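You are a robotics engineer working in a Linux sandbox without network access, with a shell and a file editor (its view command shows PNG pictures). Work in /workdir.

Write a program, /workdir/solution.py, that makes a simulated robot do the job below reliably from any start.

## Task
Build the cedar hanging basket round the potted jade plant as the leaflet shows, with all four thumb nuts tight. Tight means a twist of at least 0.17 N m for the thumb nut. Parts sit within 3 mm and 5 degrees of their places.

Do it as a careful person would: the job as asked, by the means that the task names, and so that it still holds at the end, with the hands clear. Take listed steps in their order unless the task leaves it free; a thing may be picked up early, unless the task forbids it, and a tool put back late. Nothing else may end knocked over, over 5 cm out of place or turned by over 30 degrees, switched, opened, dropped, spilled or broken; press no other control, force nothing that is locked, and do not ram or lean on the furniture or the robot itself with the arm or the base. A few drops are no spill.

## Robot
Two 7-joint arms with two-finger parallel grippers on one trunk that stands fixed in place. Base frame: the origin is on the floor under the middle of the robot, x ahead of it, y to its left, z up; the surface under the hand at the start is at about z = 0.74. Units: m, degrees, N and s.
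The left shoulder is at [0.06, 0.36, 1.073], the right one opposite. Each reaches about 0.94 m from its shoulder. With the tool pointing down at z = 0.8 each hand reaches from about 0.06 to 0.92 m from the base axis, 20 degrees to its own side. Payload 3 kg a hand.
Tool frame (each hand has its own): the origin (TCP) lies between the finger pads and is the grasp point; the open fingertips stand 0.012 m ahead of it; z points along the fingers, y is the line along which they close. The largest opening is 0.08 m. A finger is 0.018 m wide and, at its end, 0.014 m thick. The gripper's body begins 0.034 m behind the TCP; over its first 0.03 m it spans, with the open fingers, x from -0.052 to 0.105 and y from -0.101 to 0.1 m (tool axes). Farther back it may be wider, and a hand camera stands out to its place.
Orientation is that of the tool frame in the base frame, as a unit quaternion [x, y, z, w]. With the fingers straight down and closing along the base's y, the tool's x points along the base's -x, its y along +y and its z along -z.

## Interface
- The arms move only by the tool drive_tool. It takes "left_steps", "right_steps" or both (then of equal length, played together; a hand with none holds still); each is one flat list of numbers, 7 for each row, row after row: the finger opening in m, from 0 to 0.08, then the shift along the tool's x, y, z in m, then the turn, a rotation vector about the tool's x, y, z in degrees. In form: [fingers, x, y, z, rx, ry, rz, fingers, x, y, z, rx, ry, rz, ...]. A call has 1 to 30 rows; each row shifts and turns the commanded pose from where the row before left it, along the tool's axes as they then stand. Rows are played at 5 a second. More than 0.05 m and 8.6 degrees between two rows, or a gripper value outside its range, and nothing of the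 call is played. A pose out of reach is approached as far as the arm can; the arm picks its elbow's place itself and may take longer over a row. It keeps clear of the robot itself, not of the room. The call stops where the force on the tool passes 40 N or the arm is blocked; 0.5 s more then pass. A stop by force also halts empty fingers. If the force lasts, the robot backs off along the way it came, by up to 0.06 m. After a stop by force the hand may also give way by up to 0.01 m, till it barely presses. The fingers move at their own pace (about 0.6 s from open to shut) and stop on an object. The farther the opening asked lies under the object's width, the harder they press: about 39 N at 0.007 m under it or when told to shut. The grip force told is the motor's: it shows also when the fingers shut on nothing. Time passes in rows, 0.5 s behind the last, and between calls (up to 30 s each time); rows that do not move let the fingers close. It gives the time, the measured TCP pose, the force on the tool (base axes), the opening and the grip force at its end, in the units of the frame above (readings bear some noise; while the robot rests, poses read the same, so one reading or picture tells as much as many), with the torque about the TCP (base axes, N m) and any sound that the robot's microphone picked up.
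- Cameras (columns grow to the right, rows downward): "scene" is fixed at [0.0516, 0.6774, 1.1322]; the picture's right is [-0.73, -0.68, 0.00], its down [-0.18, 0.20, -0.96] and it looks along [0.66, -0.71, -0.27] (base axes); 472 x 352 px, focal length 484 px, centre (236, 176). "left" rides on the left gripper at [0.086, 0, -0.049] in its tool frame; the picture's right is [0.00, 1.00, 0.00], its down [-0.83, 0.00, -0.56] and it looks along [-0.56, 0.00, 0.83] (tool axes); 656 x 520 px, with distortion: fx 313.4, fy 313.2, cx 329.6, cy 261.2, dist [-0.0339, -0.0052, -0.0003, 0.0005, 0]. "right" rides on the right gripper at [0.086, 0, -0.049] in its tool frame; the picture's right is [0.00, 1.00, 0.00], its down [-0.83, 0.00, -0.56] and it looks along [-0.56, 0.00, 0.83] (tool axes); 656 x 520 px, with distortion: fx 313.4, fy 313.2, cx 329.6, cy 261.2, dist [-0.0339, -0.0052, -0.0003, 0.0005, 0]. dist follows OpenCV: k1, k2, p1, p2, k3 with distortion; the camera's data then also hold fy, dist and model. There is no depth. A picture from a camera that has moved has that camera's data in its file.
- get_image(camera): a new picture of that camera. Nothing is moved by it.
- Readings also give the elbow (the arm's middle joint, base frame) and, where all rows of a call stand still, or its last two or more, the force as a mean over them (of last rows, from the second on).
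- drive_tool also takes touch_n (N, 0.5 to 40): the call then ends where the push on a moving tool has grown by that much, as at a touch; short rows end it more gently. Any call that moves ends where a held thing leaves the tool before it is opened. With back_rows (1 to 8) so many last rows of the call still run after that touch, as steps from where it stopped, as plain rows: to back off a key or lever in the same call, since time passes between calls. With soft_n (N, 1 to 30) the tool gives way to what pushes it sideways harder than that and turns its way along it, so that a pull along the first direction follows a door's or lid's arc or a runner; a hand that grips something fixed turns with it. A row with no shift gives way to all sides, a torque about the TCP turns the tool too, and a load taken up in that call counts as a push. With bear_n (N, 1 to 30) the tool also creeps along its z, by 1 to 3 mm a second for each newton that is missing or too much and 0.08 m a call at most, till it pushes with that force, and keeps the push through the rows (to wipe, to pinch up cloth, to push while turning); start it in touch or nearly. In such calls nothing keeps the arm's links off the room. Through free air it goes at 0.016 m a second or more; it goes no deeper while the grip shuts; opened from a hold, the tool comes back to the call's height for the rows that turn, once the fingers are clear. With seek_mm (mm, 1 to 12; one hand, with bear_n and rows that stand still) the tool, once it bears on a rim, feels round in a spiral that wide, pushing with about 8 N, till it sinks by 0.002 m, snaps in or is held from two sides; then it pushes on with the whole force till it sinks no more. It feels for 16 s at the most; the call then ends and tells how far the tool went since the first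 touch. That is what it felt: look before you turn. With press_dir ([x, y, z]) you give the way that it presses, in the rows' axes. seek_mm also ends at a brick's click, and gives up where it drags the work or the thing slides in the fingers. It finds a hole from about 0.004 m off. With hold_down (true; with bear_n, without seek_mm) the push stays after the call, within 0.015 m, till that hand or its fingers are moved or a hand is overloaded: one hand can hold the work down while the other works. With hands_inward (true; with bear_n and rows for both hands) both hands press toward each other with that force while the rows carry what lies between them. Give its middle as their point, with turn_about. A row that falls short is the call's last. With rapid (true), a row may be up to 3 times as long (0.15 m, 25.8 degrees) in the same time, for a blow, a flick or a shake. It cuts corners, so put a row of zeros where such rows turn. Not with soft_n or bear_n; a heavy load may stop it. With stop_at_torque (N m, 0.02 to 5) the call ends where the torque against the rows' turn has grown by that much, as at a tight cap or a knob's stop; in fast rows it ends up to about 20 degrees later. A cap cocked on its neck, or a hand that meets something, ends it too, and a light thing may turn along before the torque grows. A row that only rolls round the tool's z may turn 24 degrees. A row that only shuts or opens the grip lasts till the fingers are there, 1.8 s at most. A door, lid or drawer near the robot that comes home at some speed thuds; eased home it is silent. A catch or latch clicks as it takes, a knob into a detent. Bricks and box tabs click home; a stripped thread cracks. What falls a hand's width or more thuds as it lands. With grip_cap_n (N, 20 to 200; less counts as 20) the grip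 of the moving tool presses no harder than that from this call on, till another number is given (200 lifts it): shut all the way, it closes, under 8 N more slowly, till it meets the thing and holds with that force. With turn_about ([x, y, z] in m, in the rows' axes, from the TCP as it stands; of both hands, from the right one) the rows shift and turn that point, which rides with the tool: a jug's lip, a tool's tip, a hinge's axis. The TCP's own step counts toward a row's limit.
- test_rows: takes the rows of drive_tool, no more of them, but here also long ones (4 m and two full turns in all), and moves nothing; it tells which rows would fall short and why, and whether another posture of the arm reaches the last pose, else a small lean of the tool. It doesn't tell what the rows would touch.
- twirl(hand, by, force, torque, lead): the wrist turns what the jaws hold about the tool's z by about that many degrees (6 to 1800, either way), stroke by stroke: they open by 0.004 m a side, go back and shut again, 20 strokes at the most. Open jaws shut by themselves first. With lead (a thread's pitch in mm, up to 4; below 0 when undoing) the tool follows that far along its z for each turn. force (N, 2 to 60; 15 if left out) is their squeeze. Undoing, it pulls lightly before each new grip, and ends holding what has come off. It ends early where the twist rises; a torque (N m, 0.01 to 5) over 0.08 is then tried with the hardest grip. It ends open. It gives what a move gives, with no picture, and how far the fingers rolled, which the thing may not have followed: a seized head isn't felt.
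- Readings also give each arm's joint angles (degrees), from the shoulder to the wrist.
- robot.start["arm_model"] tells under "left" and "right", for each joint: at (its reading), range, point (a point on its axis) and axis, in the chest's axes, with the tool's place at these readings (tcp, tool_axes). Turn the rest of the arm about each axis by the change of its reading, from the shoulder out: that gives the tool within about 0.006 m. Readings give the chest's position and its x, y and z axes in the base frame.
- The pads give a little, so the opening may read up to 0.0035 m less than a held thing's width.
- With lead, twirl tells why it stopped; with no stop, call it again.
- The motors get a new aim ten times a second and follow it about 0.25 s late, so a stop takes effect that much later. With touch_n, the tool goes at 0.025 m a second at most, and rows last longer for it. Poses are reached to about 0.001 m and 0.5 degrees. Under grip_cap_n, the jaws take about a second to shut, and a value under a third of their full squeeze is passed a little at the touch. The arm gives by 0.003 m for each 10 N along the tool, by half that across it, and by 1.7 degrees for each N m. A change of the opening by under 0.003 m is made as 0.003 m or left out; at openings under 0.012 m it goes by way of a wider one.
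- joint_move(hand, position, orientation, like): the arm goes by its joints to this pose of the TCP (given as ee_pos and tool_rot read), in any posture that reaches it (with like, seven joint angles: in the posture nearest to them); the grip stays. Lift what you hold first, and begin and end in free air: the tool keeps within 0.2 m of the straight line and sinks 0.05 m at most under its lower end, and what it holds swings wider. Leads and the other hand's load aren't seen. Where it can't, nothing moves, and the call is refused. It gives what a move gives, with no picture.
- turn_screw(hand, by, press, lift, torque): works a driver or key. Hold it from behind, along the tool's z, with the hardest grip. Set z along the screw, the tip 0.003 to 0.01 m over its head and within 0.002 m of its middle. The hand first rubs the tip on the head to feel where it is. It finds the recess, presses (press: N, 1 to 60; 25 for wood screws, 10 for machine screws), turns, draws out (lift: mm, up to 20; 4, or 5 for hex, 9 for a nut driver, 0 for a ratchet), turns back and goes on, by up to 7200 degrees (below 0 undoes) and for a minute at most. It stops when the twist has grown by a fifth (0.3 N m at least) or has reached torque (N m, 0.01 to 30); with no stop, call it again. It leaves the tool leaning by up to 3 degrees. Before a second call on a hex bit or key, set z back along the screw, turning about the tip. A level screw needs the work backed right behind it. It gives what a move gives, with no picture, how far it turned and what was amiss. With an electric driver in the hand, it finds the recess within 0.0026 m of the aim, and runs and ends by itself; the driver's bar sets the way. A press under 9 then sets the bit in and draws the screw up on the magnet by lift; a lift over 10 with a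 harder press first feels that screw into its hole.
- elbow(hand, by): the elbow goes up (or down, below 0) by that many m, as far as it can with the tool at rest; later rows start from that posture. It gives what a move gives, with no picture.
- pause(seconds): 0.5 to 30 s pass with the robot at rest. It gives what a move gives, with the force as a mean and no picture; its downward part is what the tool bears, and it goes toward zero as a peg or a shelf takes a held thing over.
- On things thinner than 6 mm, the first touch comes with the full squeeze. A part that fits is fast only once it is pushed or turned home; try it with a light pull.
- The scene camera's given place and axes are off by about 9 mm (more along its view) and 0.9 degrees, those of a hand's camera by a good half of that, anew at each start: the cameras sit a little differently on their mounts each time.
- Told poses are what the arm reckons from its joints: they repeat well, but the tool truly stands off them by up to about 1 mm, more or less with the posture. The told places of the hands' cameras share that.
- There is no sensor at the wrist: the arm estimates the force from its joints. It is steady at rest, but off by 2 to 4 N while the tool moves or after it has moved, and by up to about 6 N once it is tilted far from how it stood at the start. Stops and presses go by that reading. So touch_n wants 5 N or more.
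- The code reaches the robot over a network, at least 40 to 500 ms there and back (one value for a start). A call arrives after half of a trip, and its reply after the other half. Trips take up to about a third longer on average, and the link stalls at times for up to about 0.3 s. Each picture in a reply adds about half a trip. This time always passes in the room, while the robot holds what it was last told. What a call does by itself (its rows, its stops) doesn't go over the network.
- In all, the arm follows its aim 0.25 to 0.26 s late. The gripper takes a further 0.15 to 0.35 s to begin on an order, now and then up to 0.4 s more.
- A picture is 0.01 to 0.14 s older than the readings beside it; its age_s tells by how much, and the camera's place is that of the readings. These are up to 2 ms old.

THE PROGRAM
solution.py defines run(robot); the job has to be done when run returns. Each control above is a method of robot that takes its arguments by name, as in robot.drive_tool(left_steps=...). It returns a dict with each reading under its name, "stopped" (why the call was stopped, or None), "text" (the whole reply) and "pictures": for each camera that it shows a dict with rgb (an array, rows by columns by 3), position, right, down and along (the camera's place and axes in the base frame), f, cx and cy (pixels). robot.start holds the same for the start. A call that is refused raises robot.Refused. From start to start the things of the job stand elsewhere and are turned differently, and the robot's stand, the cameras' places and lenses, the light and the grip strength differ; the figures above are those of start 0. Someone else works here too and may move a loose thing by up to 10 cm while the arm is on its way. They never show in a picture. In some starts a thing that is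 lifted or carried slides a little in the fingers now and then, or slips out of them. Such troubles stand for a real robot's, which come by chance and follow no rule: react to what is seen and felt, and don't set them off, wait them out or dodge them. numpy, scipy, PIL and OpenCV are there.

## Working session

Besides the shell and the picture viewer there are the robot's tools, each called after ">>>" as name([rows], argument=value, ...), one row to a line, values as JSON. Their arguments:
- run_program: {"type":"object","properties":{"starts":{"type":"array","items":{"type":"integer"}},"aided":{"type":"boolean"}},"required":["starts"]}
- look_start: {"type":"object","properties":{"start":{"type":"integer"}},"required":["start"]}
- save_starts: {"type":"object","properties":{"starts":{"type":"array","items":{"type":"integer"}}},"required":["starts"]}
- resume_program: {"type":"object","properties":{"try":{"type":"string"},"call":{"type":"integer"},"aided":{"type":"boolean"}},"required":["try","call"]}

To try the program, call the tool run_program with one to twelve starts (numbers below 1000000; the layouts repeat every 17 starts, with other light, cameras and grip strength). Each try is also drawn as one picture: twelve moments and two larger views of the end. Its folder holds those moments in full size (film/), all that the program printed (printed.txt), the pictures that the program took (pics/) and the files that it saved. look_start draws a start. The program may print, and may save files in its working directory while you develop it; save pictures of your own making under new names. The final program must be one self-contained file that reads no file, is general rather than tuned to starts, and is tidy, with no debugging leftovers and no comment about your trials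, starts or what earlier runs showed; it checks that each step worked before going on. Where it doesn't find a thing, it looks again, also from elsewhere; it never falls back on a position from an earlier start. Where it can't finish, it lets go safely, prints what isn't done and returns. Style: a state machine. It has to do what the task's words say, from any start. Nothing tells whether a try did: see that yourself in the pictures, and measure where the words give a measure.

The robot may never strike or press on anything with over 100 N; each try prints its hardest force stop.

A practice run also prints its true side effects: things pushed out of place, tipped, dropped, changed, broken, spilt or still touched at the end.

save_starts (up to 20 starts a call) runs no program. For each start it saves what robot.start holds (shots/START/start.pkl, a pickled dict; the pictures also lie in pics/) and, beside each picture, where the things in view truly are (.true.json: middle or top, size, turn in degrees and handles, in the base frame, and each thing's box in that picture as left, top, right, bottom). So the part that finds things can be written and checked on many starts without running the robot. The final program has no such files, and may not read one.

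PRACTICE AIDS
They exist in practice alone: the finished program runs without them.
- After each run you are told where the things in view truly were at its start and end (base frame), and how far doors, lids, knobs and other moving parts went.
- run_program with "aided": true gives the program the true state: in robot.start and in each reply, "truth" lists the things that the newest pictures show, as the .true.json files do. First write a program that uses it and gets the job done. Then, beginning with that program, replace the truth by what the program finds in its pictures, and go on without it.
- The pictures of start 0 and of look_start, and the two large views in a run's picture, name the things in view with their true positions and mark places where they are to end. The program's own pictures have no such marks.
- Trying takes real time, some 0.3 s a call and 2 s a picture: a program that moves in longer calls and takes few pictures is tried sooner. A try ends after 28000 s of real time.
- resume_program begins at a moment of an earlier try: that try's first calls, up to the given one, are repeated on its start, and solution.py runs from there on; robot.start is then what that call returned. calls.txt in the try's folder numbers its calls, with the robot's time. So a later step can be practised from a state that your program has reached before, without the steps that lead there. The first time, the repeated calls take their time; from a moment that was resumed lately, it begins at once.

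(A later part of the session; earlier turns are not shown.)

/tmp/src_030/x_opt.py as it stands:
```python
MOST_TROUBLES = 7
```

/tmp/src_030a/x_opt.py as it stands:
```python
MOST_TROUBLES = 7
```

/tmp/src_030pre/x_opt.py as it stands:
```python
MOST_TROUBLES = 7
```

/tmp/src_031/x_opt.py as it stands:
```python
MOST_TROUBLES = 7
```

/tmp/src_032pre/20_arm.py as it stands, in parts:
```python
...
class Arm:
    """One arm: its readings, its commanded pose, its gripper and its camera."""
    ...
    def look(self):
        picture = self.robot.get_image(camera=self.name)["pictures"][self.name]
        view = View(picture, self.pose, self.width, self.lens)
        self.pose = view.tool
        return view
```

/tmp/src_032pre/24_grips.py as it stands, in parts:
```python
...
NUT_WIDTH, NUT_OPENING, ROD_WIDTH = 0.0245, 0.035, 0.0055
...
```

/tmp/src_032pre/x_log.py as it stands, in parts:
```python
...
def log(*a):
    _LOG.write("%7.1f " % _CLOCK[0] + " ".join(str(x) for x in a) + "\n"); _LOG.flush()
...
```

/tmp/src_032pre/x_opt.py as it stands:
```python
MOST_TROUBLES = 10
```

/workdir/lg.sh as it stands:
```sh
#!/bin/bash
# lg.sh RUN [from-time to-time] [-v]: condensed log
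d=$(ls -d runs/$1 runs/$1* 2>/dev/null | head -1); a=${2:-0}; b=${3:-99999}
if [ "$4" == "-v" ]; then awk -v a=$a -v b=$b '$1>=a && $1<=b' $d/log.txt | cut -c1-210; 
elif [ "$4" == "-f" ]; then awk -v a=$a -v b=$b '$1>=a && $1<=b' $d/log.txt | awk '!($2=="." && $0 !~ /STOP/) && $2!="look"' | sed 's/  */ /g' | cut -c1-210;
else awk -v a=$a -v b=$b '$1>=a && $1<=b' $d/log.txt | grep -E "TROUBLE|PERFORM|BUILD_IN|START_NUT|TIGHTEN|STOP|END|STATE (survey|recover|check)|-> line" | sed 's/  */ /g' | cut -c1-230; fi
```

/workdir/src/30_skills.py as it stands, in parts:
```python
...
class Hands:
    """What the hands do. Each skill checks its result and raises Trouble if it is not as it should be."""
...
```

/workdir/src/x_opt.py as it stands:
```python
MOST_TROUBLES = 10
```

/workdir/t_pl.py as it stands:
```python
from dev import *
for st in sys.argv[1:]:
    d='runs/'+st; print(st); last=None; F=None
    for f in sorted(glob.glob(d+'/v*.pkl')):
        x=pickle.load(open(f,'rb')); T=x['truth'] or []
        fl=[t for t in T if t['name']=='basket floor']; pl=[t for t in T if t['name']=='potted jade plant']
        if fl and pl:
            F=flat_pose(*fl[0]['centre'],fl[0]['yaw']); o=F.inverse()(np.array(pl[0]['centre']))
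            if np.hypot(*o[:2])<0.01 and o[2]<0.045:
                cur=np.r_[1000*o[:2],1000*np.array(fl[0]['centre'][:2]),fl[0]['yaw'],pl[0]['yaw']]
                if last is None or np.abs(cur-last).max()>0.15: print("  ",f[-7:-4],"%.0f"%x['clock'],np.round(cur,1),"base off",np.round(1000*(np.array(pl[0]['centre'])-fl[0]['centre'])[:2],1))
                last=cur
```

```bash
cd /workdir; ls runs | tr '\n' ' '; echo; python3 t_pl.py $(ls runs | grep -E "^0(2[0-9])" | head -12) 2>&1 | head -70
```

```text
002_start1 003_start0 004_start0 005_start0 006_start0 006_start1 006_start17 006_start4 008_start0 009_start0 010_start0 011_start0 012_start0 012_start1 012_start2 012_start3 012_start4 012_start5 012_start6 012_start7 013_start3 014_start35 014_start36 014_start37 014_start38 014_start39 014_start40 014_start41 014_start42 014_start49 015_start37 016_start37 017_start37 018_start37 019_start37 020_start37 021_start37 022_start37 023_start37 024_start37 025_start37 026_start0 026_start10 026_start11 026_start9 027_start9 028_start10 029_start0 029_start10 029_start11 029_start15 029_start8 029_start9 030_start1 030_start2 030_start3 030_start4 031_start1003 031_start1004 031_start1015 031_start1016 031_start1017 031_start1019 
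020_start37
   006 572 [   0.2   -2.2  499.   -80.  -122.    59. ] base off [-2.  1.]
021_start37
   006 573 [   0.5   -0.8  499.   -80.  -122.    58. ] base off [-1.  0.]
   007 584 [   0.8    0.5  499.   -80.  -122.    58. ] base off [ 0. -1.]
022_start37
   001 589 [   0.8    0.5  499.   -80.  -122.    58. ] base off [ 0. -1.]
   011 636 [   0.    0.  499.  -81. -122.   58.] base off [0. 0.]
   012 864 [   0.    0.  500.  -81. -123.   58.] base off [0. 0.]
   018 890 [   0.    0.  499.  -81. -122.   58.] base off [0. 0.]
   019 1112 [   0.8    0.5  498.   -82.  -123.    58. ] base off [ 0. -1.]
023_start37
   001 873 [   0.    0.  500.  -81. -123.   58.] base off [0. 0.]
   005 888 [  -0.5    0.8  499.   -81.  -123.    58. ] base off [1. 0.]
   007 1056 [   0.    0.  498.  -81. -123.   57.] base off [0. 0.]
   008 1140 [   0.6   -0.8  496.   -83.  -125.    56. ] base off [-1.  0.]
   009 1142 [   0.8    0.6  494.   -83.  -126.    55. ] base off [ 0. -1.]
   010 1155 [  -0.6    0.8  492.   -83.  -126.    55. ] base off [1. 0.]
   011 1157 [   0.    0.  492.  -83. -126.   55.] base off [0. 0.]
   014 1180 [   0.    0.  492.  -82. -126.   55.] base off [0. 0.]
   015 1181 [   0.    0.  491.  -82. -126.   55.] base off [0. 0.]
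   016 1183 [   0.    0.  491.  -82. -127.   54.] base off [0. 0.]
   017 1184 [   0.8    0.6  490.   -82.  -127.    54. ] base off [ 0. -1.]
   018 1186 [   0.    0.  489.  -82. -127.   54.] base off [0. 0.]
   019 1187 [   0.    0.  489.  -82. -128.   53.] base off [0. 0.]
   020 1188 [   0.    0.  488.  -83. -128.   53.] base off [0. 0.]
   021 1190 [   0.2    1.4  487.   -82.  -128.    53. ] base off [ 1. -1.]
   022 1191 [   0.    0.  487.  -82. -129.   52.] base off [0. 0.]
   023 1194 [  -0.6    0.8  487.   -82.  -129.    53. ] base off [1. 0.]
024_start37
   001 986 [   0.    0.  500.  -81. -123.   58.] base off [0. 0.]
   005 1002 [  -0.5    0.8  499.   -81.  -123.    58. ] base off [1. 0.]
   007 1200 [   0.    0.  499.  -81. -123.   58.] base off [0. 0.]
   012 1257 [   0.    0.  498.  -81. -123.   58.] base off [0. 0.]
   014 1270 [   0.5   -0.8  499.   -81.  -123.    58. ] base off [-1.  0.]
   016 1278 [   0.    0.  498.  -81. -123.   58.] base off [0. 0.]
   020 1300 [   0.    0.  499.  -81. -123.   58.] base off [0. 0.]
025_start37
   001 873 [   0.    0.  500.  -81. -123.   58.] base off [0. 0.]
   006 891 [  -0.5    0.8  499.   -81.  -123.    58. ] base off [1. 0.]
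   010 1095 [   0.8    0.5  498.   -81.  -123.    58. ] base off [ 0. -1.]
   019 1342 [   0.8    0.5  498.   -82.  -123.    58. ] base off [ 0. -1.]
026_start0
   078 426 [ -0.5   0.8 520.  -79.  -33.  -25. ] base off [0. 1.]
   079 437 [  0.   0. 520. -79. -33. -32.] base off [0. 0.]
   093 497 [  0.   0. 520. -79. -32. -32.] base off [0. 0.]
   097 731 [  0.3   1.4 520.  -78.  -33.  -32. ] base off [1. 1.]
   101 759 [  0.4   1.4 509.  -50.  -30.  -29. ] base off [1. 1.]
   102 766 [ -1.    1.7 509.  -50.  -30.  -29. ] base off [0. 2.]
026_start10
   099 545 [  1.1  -1.7 520.  -60.  147.  -32. ] base off [0. 2.]
   100 557 [  0.8   0.5 520.  -60.  147.  -33. ] base off [-1.  0.]
   115 637 [ -0.5   0.8 519.  -59.  147.  -33. ] base off [ 0. -1.]
   119 857 [  0.8   0.5 520.  -60.  147.  -33. ] base off [-1.  0.]
   145 1013 [  0.   0. 519. -59. 147. -33.] base off [0. 0.]
   166 1116 [  0.   0. 519. -65. 146. -35.] base off [0. 0.]
   169 1133 [  0.   0. 519. -64. 146. -35.] base off [0. 0.]
   173 1375 [ -1.1   1.6 519.  -64.  145.  -35. ] base off [ 0. -2.]
   202 1568 [ -1.1   1.6 518.  -64.  145.  -35. ] base off [ 0. -2.]
026_start11
   086 520 [  -0.5    0.8  541.   -40.  -123.  -122. ] base off [1. 0.]
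   087 532 [  -0.8   -0.5  541.   -40.  -123.  -122. ] base off [0. 1.]
   099 594 [   0.    0.  541.  -40. -123. -122.] base off [0. 0.]
   103 849 [  -0.8   -0.6  542.   -40.  -124.  -122. ] base off [0. 1.]
   108 878 [  -0.8   -0.6  542.   -40.  -124.  -123. ] base off [0. 1.]
   112 1094 [  -0.6    0.8  540.   -40.  -124.  -123. ] base off [1. 0.]
   118 1126 [   0.    0.  541.  -40. -124. -123.] base off [0. 0.]
   122 1352 [  -0.6    0.8  540.   -41.  -124.  -123. ] base off [1. 0.]
   130 1417 [  -0.5   -2.8  533.   -37.  -125.  -123. ] base off [-2.  2.]
   131 1425 [  -0.8   -0.6  533.   -38.  -125.  -123. ] base off [0. 1.]
```

```bash
cd /workdir; cat t_drift.py; ./lg.sh 031_start1003; ls runs/031_start1003 | grep -v "^[vs][0-9]"
```

```text
from dev import *
for d in sorted(sum([glob.glob("runs/%s*"%a) for a in sys.argv[1:]],[])):
    L=open(d+"/log.txt").read().split("\n"); tag=None; print(d); out=[]
    for l in L:
        w=l.split()
        if len(w)<2: continue
        if w[1] in ("TIGHTEN","START_NUT") or w[1]=="BUILD_IN" and "hanger" in l: tag=w[1][0]; out.append("\n  "+(l[8:50] if tag=="T" else tag))
        if w[1]=="STATE" and w[2] in ("survey","check"): tag=None
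        if w[1]=="look" and tag:
            v=load_view(d+"/v%03d.pkl"%int(w[2])); W=v.world; p=next(t for t in W if t.shape is PLANT); fl=next(t for t in W if t.shape is FLOOR)
            if np.linalg.norm((v.tool.p-fl.pose.p)[:2])>0.17: continue
            p.rest_on(fl); s0,c0=fit(fl,[v],W,KNOWN,(0.006,0.003,0.0015),riders=fl.slats(W)); s,c=fit(p,[v],W,(0.003,0.003,0,0,0,0),(0.006,0.003,0.0015))
            o=1000*(p.pose.p-fl.pose.p); out.append("%s(%.1f,%.1f)"%(w[2],*o[:2]))
    print(*out)
 0.0 STATE survey call 0
 77.4 PERFORM right BUILD nut [ 0.5236 -0.1827 0.7469] yaw -0 -> [ 0.45 -0.27 0.7469] yaw -0 open 0.035
 118.6 . 53 r [ 0.4498 -0.2711 0.7566] yaw 39.8 tilt 13.7 F [-0.7 -1.4 1.3] Tz 0.04 w 0.0237 g31 q [-12 26 22 158 8 -14 -40] el -0.08 STOP stopped in row 5 (right hand): the force on the tool changed by as much as was asked; the c
 122.9 PERFORM left BUILD slat [0.5284 0.0892 0.7489] yaw 93 -> [0.51 0.18 0.7489] yaw 93 open 0.032
 155.3 PERFORM left BUILD nut [ 0.5817 -0.0509 0.7469] yaw 0 -> [0.42 0.06 0.7469] yaw 0 open 0.035
 180.1 . 86 l [0.4199 0.0597 0.7554] yaw -20.1 tilt 13.5 F [-0.6 -0.1 0.2] Tz 0.14 w 0.0242 g31 q [ 52 29 -15 146 -22 -7 43] el -0.04 STOP stopped in row 5 (left hand): the force on the tool changed by as much as was asked; the co
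 183.9 PERFORM right SLIDE floor [ 0.7167 -0.1149 0.7389] yaw 3 -> [ 0.53 -0.1 0.7389] yaw 5 open 0.032
 215.2 BUILD_IN left BUILD slat [0.6108 0.1607 0.7489] yaw 78 -> [ 0.5222 -0.0202 0.7816] yaw 5 open 0.032
 249.2 -> line_up [-0.06 0.02 0. ]
 263.5 BUILD_IN left BUILD slat [0.5102 0.1802 0.7489] yaw 93 -> [ 0.5362 -0.1799 0.7808] yaw 5 open 0.032
 292.6 -> line_up [ 0.14 -0.37 0. ]
 307.0 BUILD_IN left BUILD slat [0.767 0.1485 0.7489] yaw 96 -> [ 0.6094 -0.0932 0.8003] yaw 95 open 0.032
 330.9 -> line_up [-0.09 0.17 0. ]
 344.9 BUILD_IN left BUILD slat [0.6775 0.1211 0.7489] yaw 89 -> [ 0.4498 -0.1067 0.801 ] yaw 95 open 0.025
 370.1 -> line_up [0.08 0.04 0. ]
 383.9 BUILD_IN left BUILD slat [0.7174 0.1299 0.7489] yaw 91 -> [ 0.5219 -0.0203 0.8209] yaw 5 open 0.032
 409.8 -> line_up [-0.3 0.07 0. ]
 422.3 PERFORM left RAKE slat [0.8176 0.15 0.7489] yaw 91 -> [0.7676 0.1495 0.7489] yaw 91 open 0.060
 441.8 BUILD_IN left BUILD slat [0.7607 0.1431 0.7489] yaw 106 -> [ 0.5363 -0.18 0.8212] yaw 5 open 0.032
 471.2 -> line_up [0.19 0.21 0. ]
 483.8 BUILD_IN right BUILD plant [ 0.6537 -0.2996 0.7389] yaw -97 -> [ 0.5296 -0.1004 0.7508] yaw 5 open 0.040
 514.1 -> line_up [-0.07 0.14 0. ]
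 532.8 BUILD_IN right BUILD hanger [ 0.8802 -0.4223 0.7389] yaw 2 -> [ 0.5292 -0.0997 0.8318] yaw 5 open 0.030
 576.2 -> line_up [0.13 0.38 0. ]
 586.3 START_NUT right BUILD nut [ 0.5357 -0.2904 0.7469] yaw 0 -> [ 0.6161 -0.1725 0.8432] yaw 10 open 0.035
 611.5 -> line_up [ 0.22 -0.35 0. ]
 619.9 TIGHTEN [ 0.6167 -0.1717 0.8486]
 875.1 . 369 r [ 0.6162 -0.172 0.8506] yaw 166.3 tilt 25.7 F [ 0.6 0.1 -0.6] Tz -0.07 w 0.0239 g31 q [ -6 39 25 99 -3 68 -148] el -0.06 STOP stopped in row 3 (right hand): the torque grew by the amount asked; the commanded pose is
 900.0 . 375 r [ 0.6171 -0.172 0.851 ] yaw 164.7 tilt 25.8 F [ 2.7 0.8 -1.8] Tz 0.02 w 0.0237 g31 q [ -7 39 25 99 -2 68 -147] el -0.06 STOP stopped in row 4 (right hand): the torque grew by the amount asked; the commanded pose is 
 904.8 . 377 r [ 0.616 -0.172 0.8509] yaw 160.4 tilt 25.9 F [ 0.9 -1.3 0.9] Tz 0.01 w 0.0237 g31 q [ -8 38 25 100 -1 66 -144] el -0.06 STOP stopped in row 6 (right hand): the torque grew by the amount asked; the commanded pose is 
 910.3 . 379 r [ 0.6173 -0.1733 0.8514] yaw 158.5 tilt 26.0 F [ 1.8 0.8 -2.9] Tz 0.20 w 0.0239 g31 q [ -8 38 26 100 0 66 -143] el -0.06 STOP stopped in row 6 (right hand): the torque grew by the amount asked; the commanded pose is
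 914.5 START_NUT left BUILD nut [0.4202 0.0595 0.7469] yaw -0 -> [ 0.6018 -0.0125 0.8431] yaw -11 open 0.035
 944.0 -> line_up [-0.11 -0.25 0. ]
 952.6 TIGHTEN [ 0.6012 -0.0141 0.8474]
 1187.6 . 458 l [ 0.602 -0.0124 0.8514] yaw -99.3 tilt 26.1 F [-0.2 -0.6 0.9] Tz 0.01 w 0.0237 g31 q [ 22 34 10 108 35 34 -98] el 0.02 STOP stopped in row 8 (left hand): the torque grew by the amount asked; the commanded pose is n
 1200.6 . 462 l [ 0.6017 -0.0138 0.8506] yaw -84.6 tilt 25.9 F [-2.8 1.8 0.6] Tz 0.08 w 0.0239 g32 q [ 25 32 9 112 39 25 -87] el 0.02 STOP stopped in row 3 (left hand): the torque grew by the amount asked; the commanded pose is no
 1204.5 . 464 l [ 0.6013 -0.0132 0.8506] yaw -82.4 tilt 25.9 F [-0.5 0.9 0.4] Tz -0.17 w 0.0239 g31 q [ 25 32 9 112 39 24 -85] el 0.02 STOP stopped in row 2 (left hand): the torque grew by the amount asked; the commanded pose is n
 1208.7 . 466 l [ 0.6019 -0.0137 0.8504] yaw -85.1 tilt 25.9 F [-2.7 0.8 1.2] Tz 0.15 w 0.0239 g32 q [ 24 32 10 112 38 25 -87] el 0.02 STOP stopped in row 3 (left hand): the torque grew by the amount asked; the commanded pose is n
 1213.1 START_NUT left BUILD nut [0.4552 0.1127 0.7469] yaw 0 -> [ 0.4424 -0.0206 0.8422] yaw -3 open 0.035
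 1234.7 -> line_up [ 0.2 -0.05 0. ]
 1243.1 TIGHTEN [ 0.4423 -0.0215 0.8471]
 1475.7 . 540 l [ 0.4419 -0.0206 0.8512] yaw -23.6 tilt 14.1 F [-0.9 0.4 -0.5] Tz 0.17 w 0.0242 g31 q [ 68 19 -21 138 4 11 21] el -0.05 STOP stopped in row 14 (left hand): the torque grew by the amount asked; the commanded pose is
 1483.3 . 542 l [ 0.4414 -0.0212 0.8515] yaw -19.0 tilt 13.8 F [-1.2 2.1 -0.6] Tz -0.13 w 0.0237 g32 q [ 71 19 -24 138 2 13 28] el -0.05 STOP stopped in row 13 (left hand): the torque grew by the amount asked; the commanded pose i
 1492.1 . 544 l [ 0.441 -0.0205 0.8515] yaw -25.4 tilt 13.9 F [-1. 0.7 -1.7] Tz -0.15 w 0.0239 g31 q [ 65 18 -19 138 2 11 21] el -0.04 STOP stopped in row 16 (left hand): the torque grew by the amount asked; the commanded pose is 
 1496.2 START_NUT right BUILD nut [ 0.4506 -0.2705 0.7469] yaw -0 -> [ 0.4468 -0.1802 0.8419] yaw 7 open 0.035
 1530.5 -> line_up [-0.13 0.03 0. ]
 1534.0 . 566 r [ 0.4472 -0.1801 0.8582] yaw 47.4 tilt 14.1 F [-0.3 -1. -0.8] Tz 0.12 w 0.0237 g31 q [-34 7 56 159 0 4 -26] el -0.04 STOP stopped in row 9 (right hand): the force on the tool changed by as much as was asked; the co
 1538.8 TIGHTEN [ 0.447 -0.1799 0.849 ]
 1758.7 . 622 r [ 0.4482 -0.1796 0.8514] yaw 55.4 tilt 13.8 F [ 1.3 -1.1 -0.7] Tz -0.02 w 0.0239 g31 q [ -4 6 31 157 30 7 -57] el -0.02 STOP stopped in row 18 (right hand): the torque grew by the amount asked; the commanded pose i
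 1765.8 . 624 r [ 0.4478 -0.1796 0.8504] yaw 77.7 tilt 13.9 F [-0.6 -0.6 -1. ] Tz -0.08 w 0.0239 g31 q [ -9 6 35 154 32 14 -83] el -0.02 STOP stopped in row 9 (right hand): the torque grew by the amount asked; the commanded pose i
 1772.5 . 626 r [ 0.4471 -0.1807 0.8515] yaw 79.0 tilt 13.8 F [ 3. -1.9 -0.7] Tz -0.06 w 0.0237 g31 q [-10 6 35 154 32 15 -84] el -0.02 STOP stopped in row 9 (right hand): the torque grew by the amount asked; the commanded pose is
 1776.7 STATE check call 629
 1808.2 END cpu 42
calls.txt
film
film.png
log.txt
pics
printed.txt
solution.py
```

```bash
cd /workdir; cat > src/x_e5.py <<'E'


# development only: a picture at every second stroke; slow and quick closing in turn
_play5 = Arm.play; _N5 = [0, 0]
def _play6(self, script, **k):
    stroke = len(script) > 2 and not isinstance(script[0], Pose) and script[0] == NUT_OPENING and not isinstance(script[-1], Pose) and script[-1] == 0.0
    if not stroke: return _play5(self, script, **k)
    slow = (_N5[0] + _N5[1]) % 2
    r = _play5(self, script, grip_cap_n=60 if slow else 200)
    _N5.append(0)
    if len(_N5) % 2:
        log("STROKE", "slow" if slow else "quick", len(_N5) - 2); self.look()
    return r
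Arm.play = _play6
_tighten5 = Hands.tighten
def _tighten6(self, nut):
    _N5[0] += 1; _N5[1] = int(1e4 * self.world.level) % 2; del _N5[2:]
    try: _tighten5(self, nut)
    finally:
        for a in self.world.arms: _play5(a, [a.opening], grip_cap_n=200)
Hands.tighten = _tighten6
E
./mk.sh src/x_opt.py src/x_e5.py
```

```text
(no output)
```

>>> run_program(starts=[1017,36,1004,1019], aided=true)

```text
start 1017: the program ran to its end; ended at 2156 s after 1006 calls; force stops 0; side effects: none; picture: runs/032_start1017/film.png
truly, at the start (base frame, m): basket floor middle [0.737, -0.086, 0.793], turned -88.0 degrees; cedar slat middle [0.42, 0.218, 0.75], turned -137.0 degrees; cedar slat middle [0.598, 0.002, 0.75], turned 91.0 degrees; cedar slat middle [0.681, 0.156, 0.75], turned -88.0 degrees; cedar slat middle [0.726, 0.22, 0.75], turned -89.0 degrees; cedar slat middle [0.779, 0.144, 0.75], turned -95.0 degrees; cedar slat middle [0.848, 0.142, 0.75], turned -87.0 degrees; potted jade plant middle [0.491, -0.201, 0.818], turned 76.0 degrees; basket hanger middle [0.768, -0.384, 0.862], turned -128.0 degrees; thumb nut middle [0.538, -0.062, 0.748], turned -152.0 degrees; thumb nut middle [0.502, -0.003, 0.748], turned 31.0 degrees; thumb nut middle [0.461, 0.059, 0.748], turned -81.0 degrees; thumb nut middle [0.454, 0.003, 0.748], turned 167.0 degrees; young elephant ear middle [0.59, 0.511, 0.872], turned 0.0 degrees
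truly, at the end (base frame, m): basket floor middle [0.547, -0.098, 0.793], turned -94.0 degrees; cedar slat middle [0.627, -0.103, 0.782], turned -94.0 degrees; cedar slat middle [0.468, -0.092, 0.782], turned 86.0 degrees; cedar slat middle [0.553, -0.018, 0.802], turned -4.0 degrees; cedar slat middle [0.542, -0.178, 0.802], turned 176.0 degrees; cedar slat middle [0.468, -0.092, 0.822], turned -94.0 degrees; cedar slat middle [0.627, -0.104, 0.822], turned -94.0 degrees; potted jade plant middle [0.549, -0.099, 0.83], turned 88.0 degrees; basket hanger middle [0.548, -0.099, 0.953], turned -94.0 degrees; thumb nut middle [0.621, -0.184, 0.843], turned 133.0 degrees; thumb nut middle [0.633, -0.024, 0.843], turned 102.0 degrees; thumb nut middle [0.473, -0.013, 0.843], turned -74.0 degrees; thumb nut middle [0.462, -0.172, 0.843], turned -179.0 degrees; moss pole middle [0.645, 0.638, 0.857], turned -90.0 degrees; watering stake middle [0.585, 0.638, 0.808], turned -90.0 degrees; young elephant ear middle [0.59, 0.511, 0.872], turned 0.0 degrees
Trouble (put the nuts on and tighten them): the right hand was stopped: stopped in row 14 (right hand): the held thing left the tool; the commanded pose is now the measured one
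Trouble (put the nuts on and tighten them): the nut lies otherwise than was thought
Trouble (put the nuts on and tighten them): the left hand fell short

start 36: the program ran to its end; ended at 1667 s after 759 calls; force stops 0; side effects: none; picture: runs/032_start36/film.png
truly, at the start (base frame, m): basket floor middle [0.75, -0.13, 0.793], turned -90.0 degrees; cedar slat middle [0.402, 0.013, 0.75], turned 8.0 degrees; cedar slat middle [0.617, 0.137, 0.75], turned -86.0 degrees; cedar slat middle [0.682, 0.102, 0.75], turned -95.0 degrees; cedar slat middle [0.731, 0.135, 0.75], turned -88.0 degrees; cedar slat middle [0.784, 0.122, 0.75], turned -97.0 degrees; cedar slat middle [0.839, 0.143, 0.75], turned -92.0 degrees; potted jade plant middle [0.606, -0.461, 0.818], turned -125.0 degrees; basket hanger middle [0.894, -0.456, 0.862], turned 18.0 degrees; thumb nut middle [0.597, -0.062, 0.748], turned -79.0 degrees; thumb nut middle [0.74, -0.343, 0.748], turned -21.0 degrees; thumb nut middle [0.622, 0.002, 0.748], turned -3.0 degrees; thumb nut middle [0.77, -0.281, 0.748], turned 43.0 degrees; young money tree middle [0.705, 0.46, 0.856], turned 0.0 degrees; nursery pack middle [0.705, 0.47, 0.777], turned -90.0 degrees; young monstera middle [0.819, 0.461, 0.861], turned 0.0 degrees
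truly, at the end (base frame, m): basket floor middle [0.571, -0.138, 0.793], turned -94.0 degrees; cedar slat middle [0.491, -0.132, 0.782], turned 86.0 degrees; cedar slat middle [0.65, -0.143, 0.782], turned -94.0 degrees; cedar slat middle [0.576, -0.058, 0.802], turned 176.0 degrees; cedar slat middle [0.565, -0.217, 0.802], turned 176.0 degrees; cedar slat middle [0.491, -0.132, 0.822], turned -94.0 degrees; cedar slat middle [0.65, -0.143, 0.822], turned -94.0 degrees; potted jade plant middle [0.571, -0.139, 0.83], turned -95.0 degrees; basket hanger middle [0.57, -0.138, 0.953], turned 86.0 degrees; thumb nut middle [0.497, -0.052, 0.843], turned -118.0 degrees; thumb nut middle [0.485, -0.212, 0.843], turned -49.0 degrees; thumb nut middle [0.656, -0.064, 0.843], turned -39.0 degrees; thumb nut middle [0.645, -0.223, 0.843], turned 57.0 degrees; nursery pack middle [0.705, 0.47, 0.777], turned -90.0 degrees; young monstera middle [0.819, 0.461, 0.861], turned 0.0 degrees

start 1004: the program ran to its end; ended at 1722 s after 811 calls; force stops 0; side effects: none; picture: runs/032_start1004/film.png
truly, at the start (base frame, m): basket floor middle [0.721, -0.157, 0.793], turned -85.0 degrees; cedar slat middle [0.463, 0.208, 0.75], turned 103.0 degrees; cedar slat middle [0.653, 0.098, 0.75], turned 95.0 degrees; cedar slat middle [0.457, -0.036, 0.75], turned 95.0 degrees; cedar slat middle [0.712, 0.136, 0.75], turned -86.0 degrees; cedar slat middle [0.759, 0.108, 0.75], turned 91.0 degrees; cedar slat middle [0.83, 0.168, 0.75], turned -89.0 degrees; potted jade plant middle [0.572, -0.443, 0.818], turned -15.0 degrees; basket hanger middle [0.852, -0.456, 0.862], turned -38.0 degrees; thumb nut middle [0.536, -0.237, 0.748], turned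 29.0 degrees; thumb nut middle [0.559, 0.052, 0.748], turned -101.0 degrees; thumb nut middle [0.54, -0.117, 0.748], turned 115.0 degrees; thumb nut middle [0.561, -0.064, 0.748], turned 5.0 degrees; young elephant ear middle [0.59, 0.461, 0.872], turned 0.0 degrees; young money tree middle [0.705, 0.46, 0.856], turned 0.0 degrees; leaflet middle [0.983, 0.017, 0.873], turned -95.0 degrees
truly, at the end (base frame, m): basket floor middle [0.552, -0.137, 0.793], turned -95.0 degrees; cedar slat middle [0.558, -0.057, 0.802], turned 175.0 degrees; cedar slat middle [0.632, -0.144, 0.782], turned 85.0 degrees; cedar slat middle [0.472, -0.129, 0.782], turned 85.0 degrees; cedar slat middle [0.544, -0.216, 0.802], turned 175.0 degrees; cedar slat middle [0.472, -0.13, 0.822], turned 85.0 degrees; cedar slat middle [0.632, -0.144, 0.822], turned -95.0 degrees; potted jade plant middle [0.552, -0.139, 0.83], turned -94.0 degrees; basket hanger middle [0.552, -0.138, 0.954], turned -95.0 degrees; thumb nut middle [0.624, -0.224, 0.843], turned 49.0 degrees; thumb nut middle [0.639, -0.065, 0.843], turned -141.0 degrees; thumb nut middle [0.465, -0.209, 0.843], turned 139.0 degrees; thumb nut middle [0.479, -0.05, 0.843], turned 12.0 degrees; moss pole middle [0.645, 0.588, 0.857], turned -90.0 degrees; young elephant ear middle [0.59, 0.461, 0.872], turned 0.0 degrees; young money tree middle [0.705, 0.46, 0.856], turned 0.0 degrees
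Trouble (bring the basket's floor within reach): the slat is not where it should be

start 1019: the program ran to its end; ended at 1873 s after 890 calls; force stops 0; side effects: none; picture: runs/032_start1019/film.png
truly, at the start (base frame, m): basket floor middle [0.756, -0.065, 0.793], turned -87.0 degrees; cedar slat middle [0.472, 0.238, 0.75], turned 38.0 degrees; cedar slat middle [0.621, 0.198, 0.75], turned -85.0 degrees; cedar slat middle [0.681, 0.212, 0.75], turned -96.0 degrees; cedar slat middle [0.731, 0.185, 0.75], turned -88.0 degrees; cedar slat middle [0.77, 0.294, 0.75], turned 92.0 degrees; cedar slat middle [0.844, 0.191, 0.75], turned -82.0 degrees; potted jade plant middle [0.46, -0.141, 0.818], turned -51.0 degrees; basket hanger middle [0.783, -0.342, 0.862], turned -176.0 degrees; thumb nut middle [0.596, -0.03, 0.748], turned 135.0 degrees; thumb nut middle [0.617, 0.028, 0.748], turned -106.0 degrees; thumb nut middle [0.524, -0.025, 0.748], turned -17.0 degrees; thumb nut middle [0.544, -0.251, 0.748], turned -113.0 degrees; young elephant ear middle [0.59, 0.511, 0.872], turned 0.0 degrees; young money tree middle [0.705, 0.51, 0.856], turned 0.0 degrees; nursery pack middle [0.705, 0.52, 0.777], turned -90.0 degrees
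truly, at the end (base frame, m): basket floor middle [0.547, -0.056, 0.793], turned -98.0 degrees; cedar slat middle [0.468, -0.044, 0.822], turned 83.0 degrees; cedar slat middle [0.468, -0.045, 0.782], turned -98.0 degrees; cedar slat middle [0.559, 0.023, 0.802], turned -8.0 degrees; cedar slat middle [0.627, -0.066, 0.782], turned -98.0 degrees; cedar slat middle [0.537, -0.135, 0.802], turned -8.0 degrees; cedar slat middle [0.627, -0.066, 0.822], turned 82.0 degrees; potted jade plant middle [0.548, -0.057, 0.83], turned -95.0 degrees; basket hanger middle [0.548, -0.057, 0.953], turned -98.0 degrees; thumb nut middle [0.479, 0.034, 0.843], turned 134.0 degrees; thumb nut middle [0.457, -0.124, 0.843], turned -137.0 degrees; thumb nut middle [0.637, 0.013, 0.843], turned -71.0 degrees; thumb nut middle [0.616, -0.146, 0.843], turned -133.0 degrees; young elephant ear middle [0.59, 0.511, 0.872], turned 0.0 degrees; young money tree middle [0.705, 0.51, 0.856], turned 0.0 degrees; nursery pack middle [0.705, 0.52, 0.777], turned -90.0 degrees
Trouble (put the hanger on the rods): the right hand was stopped: stopped in row 7 (right hand): the held thing left the tool; the commanded pose is now the measured one
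```

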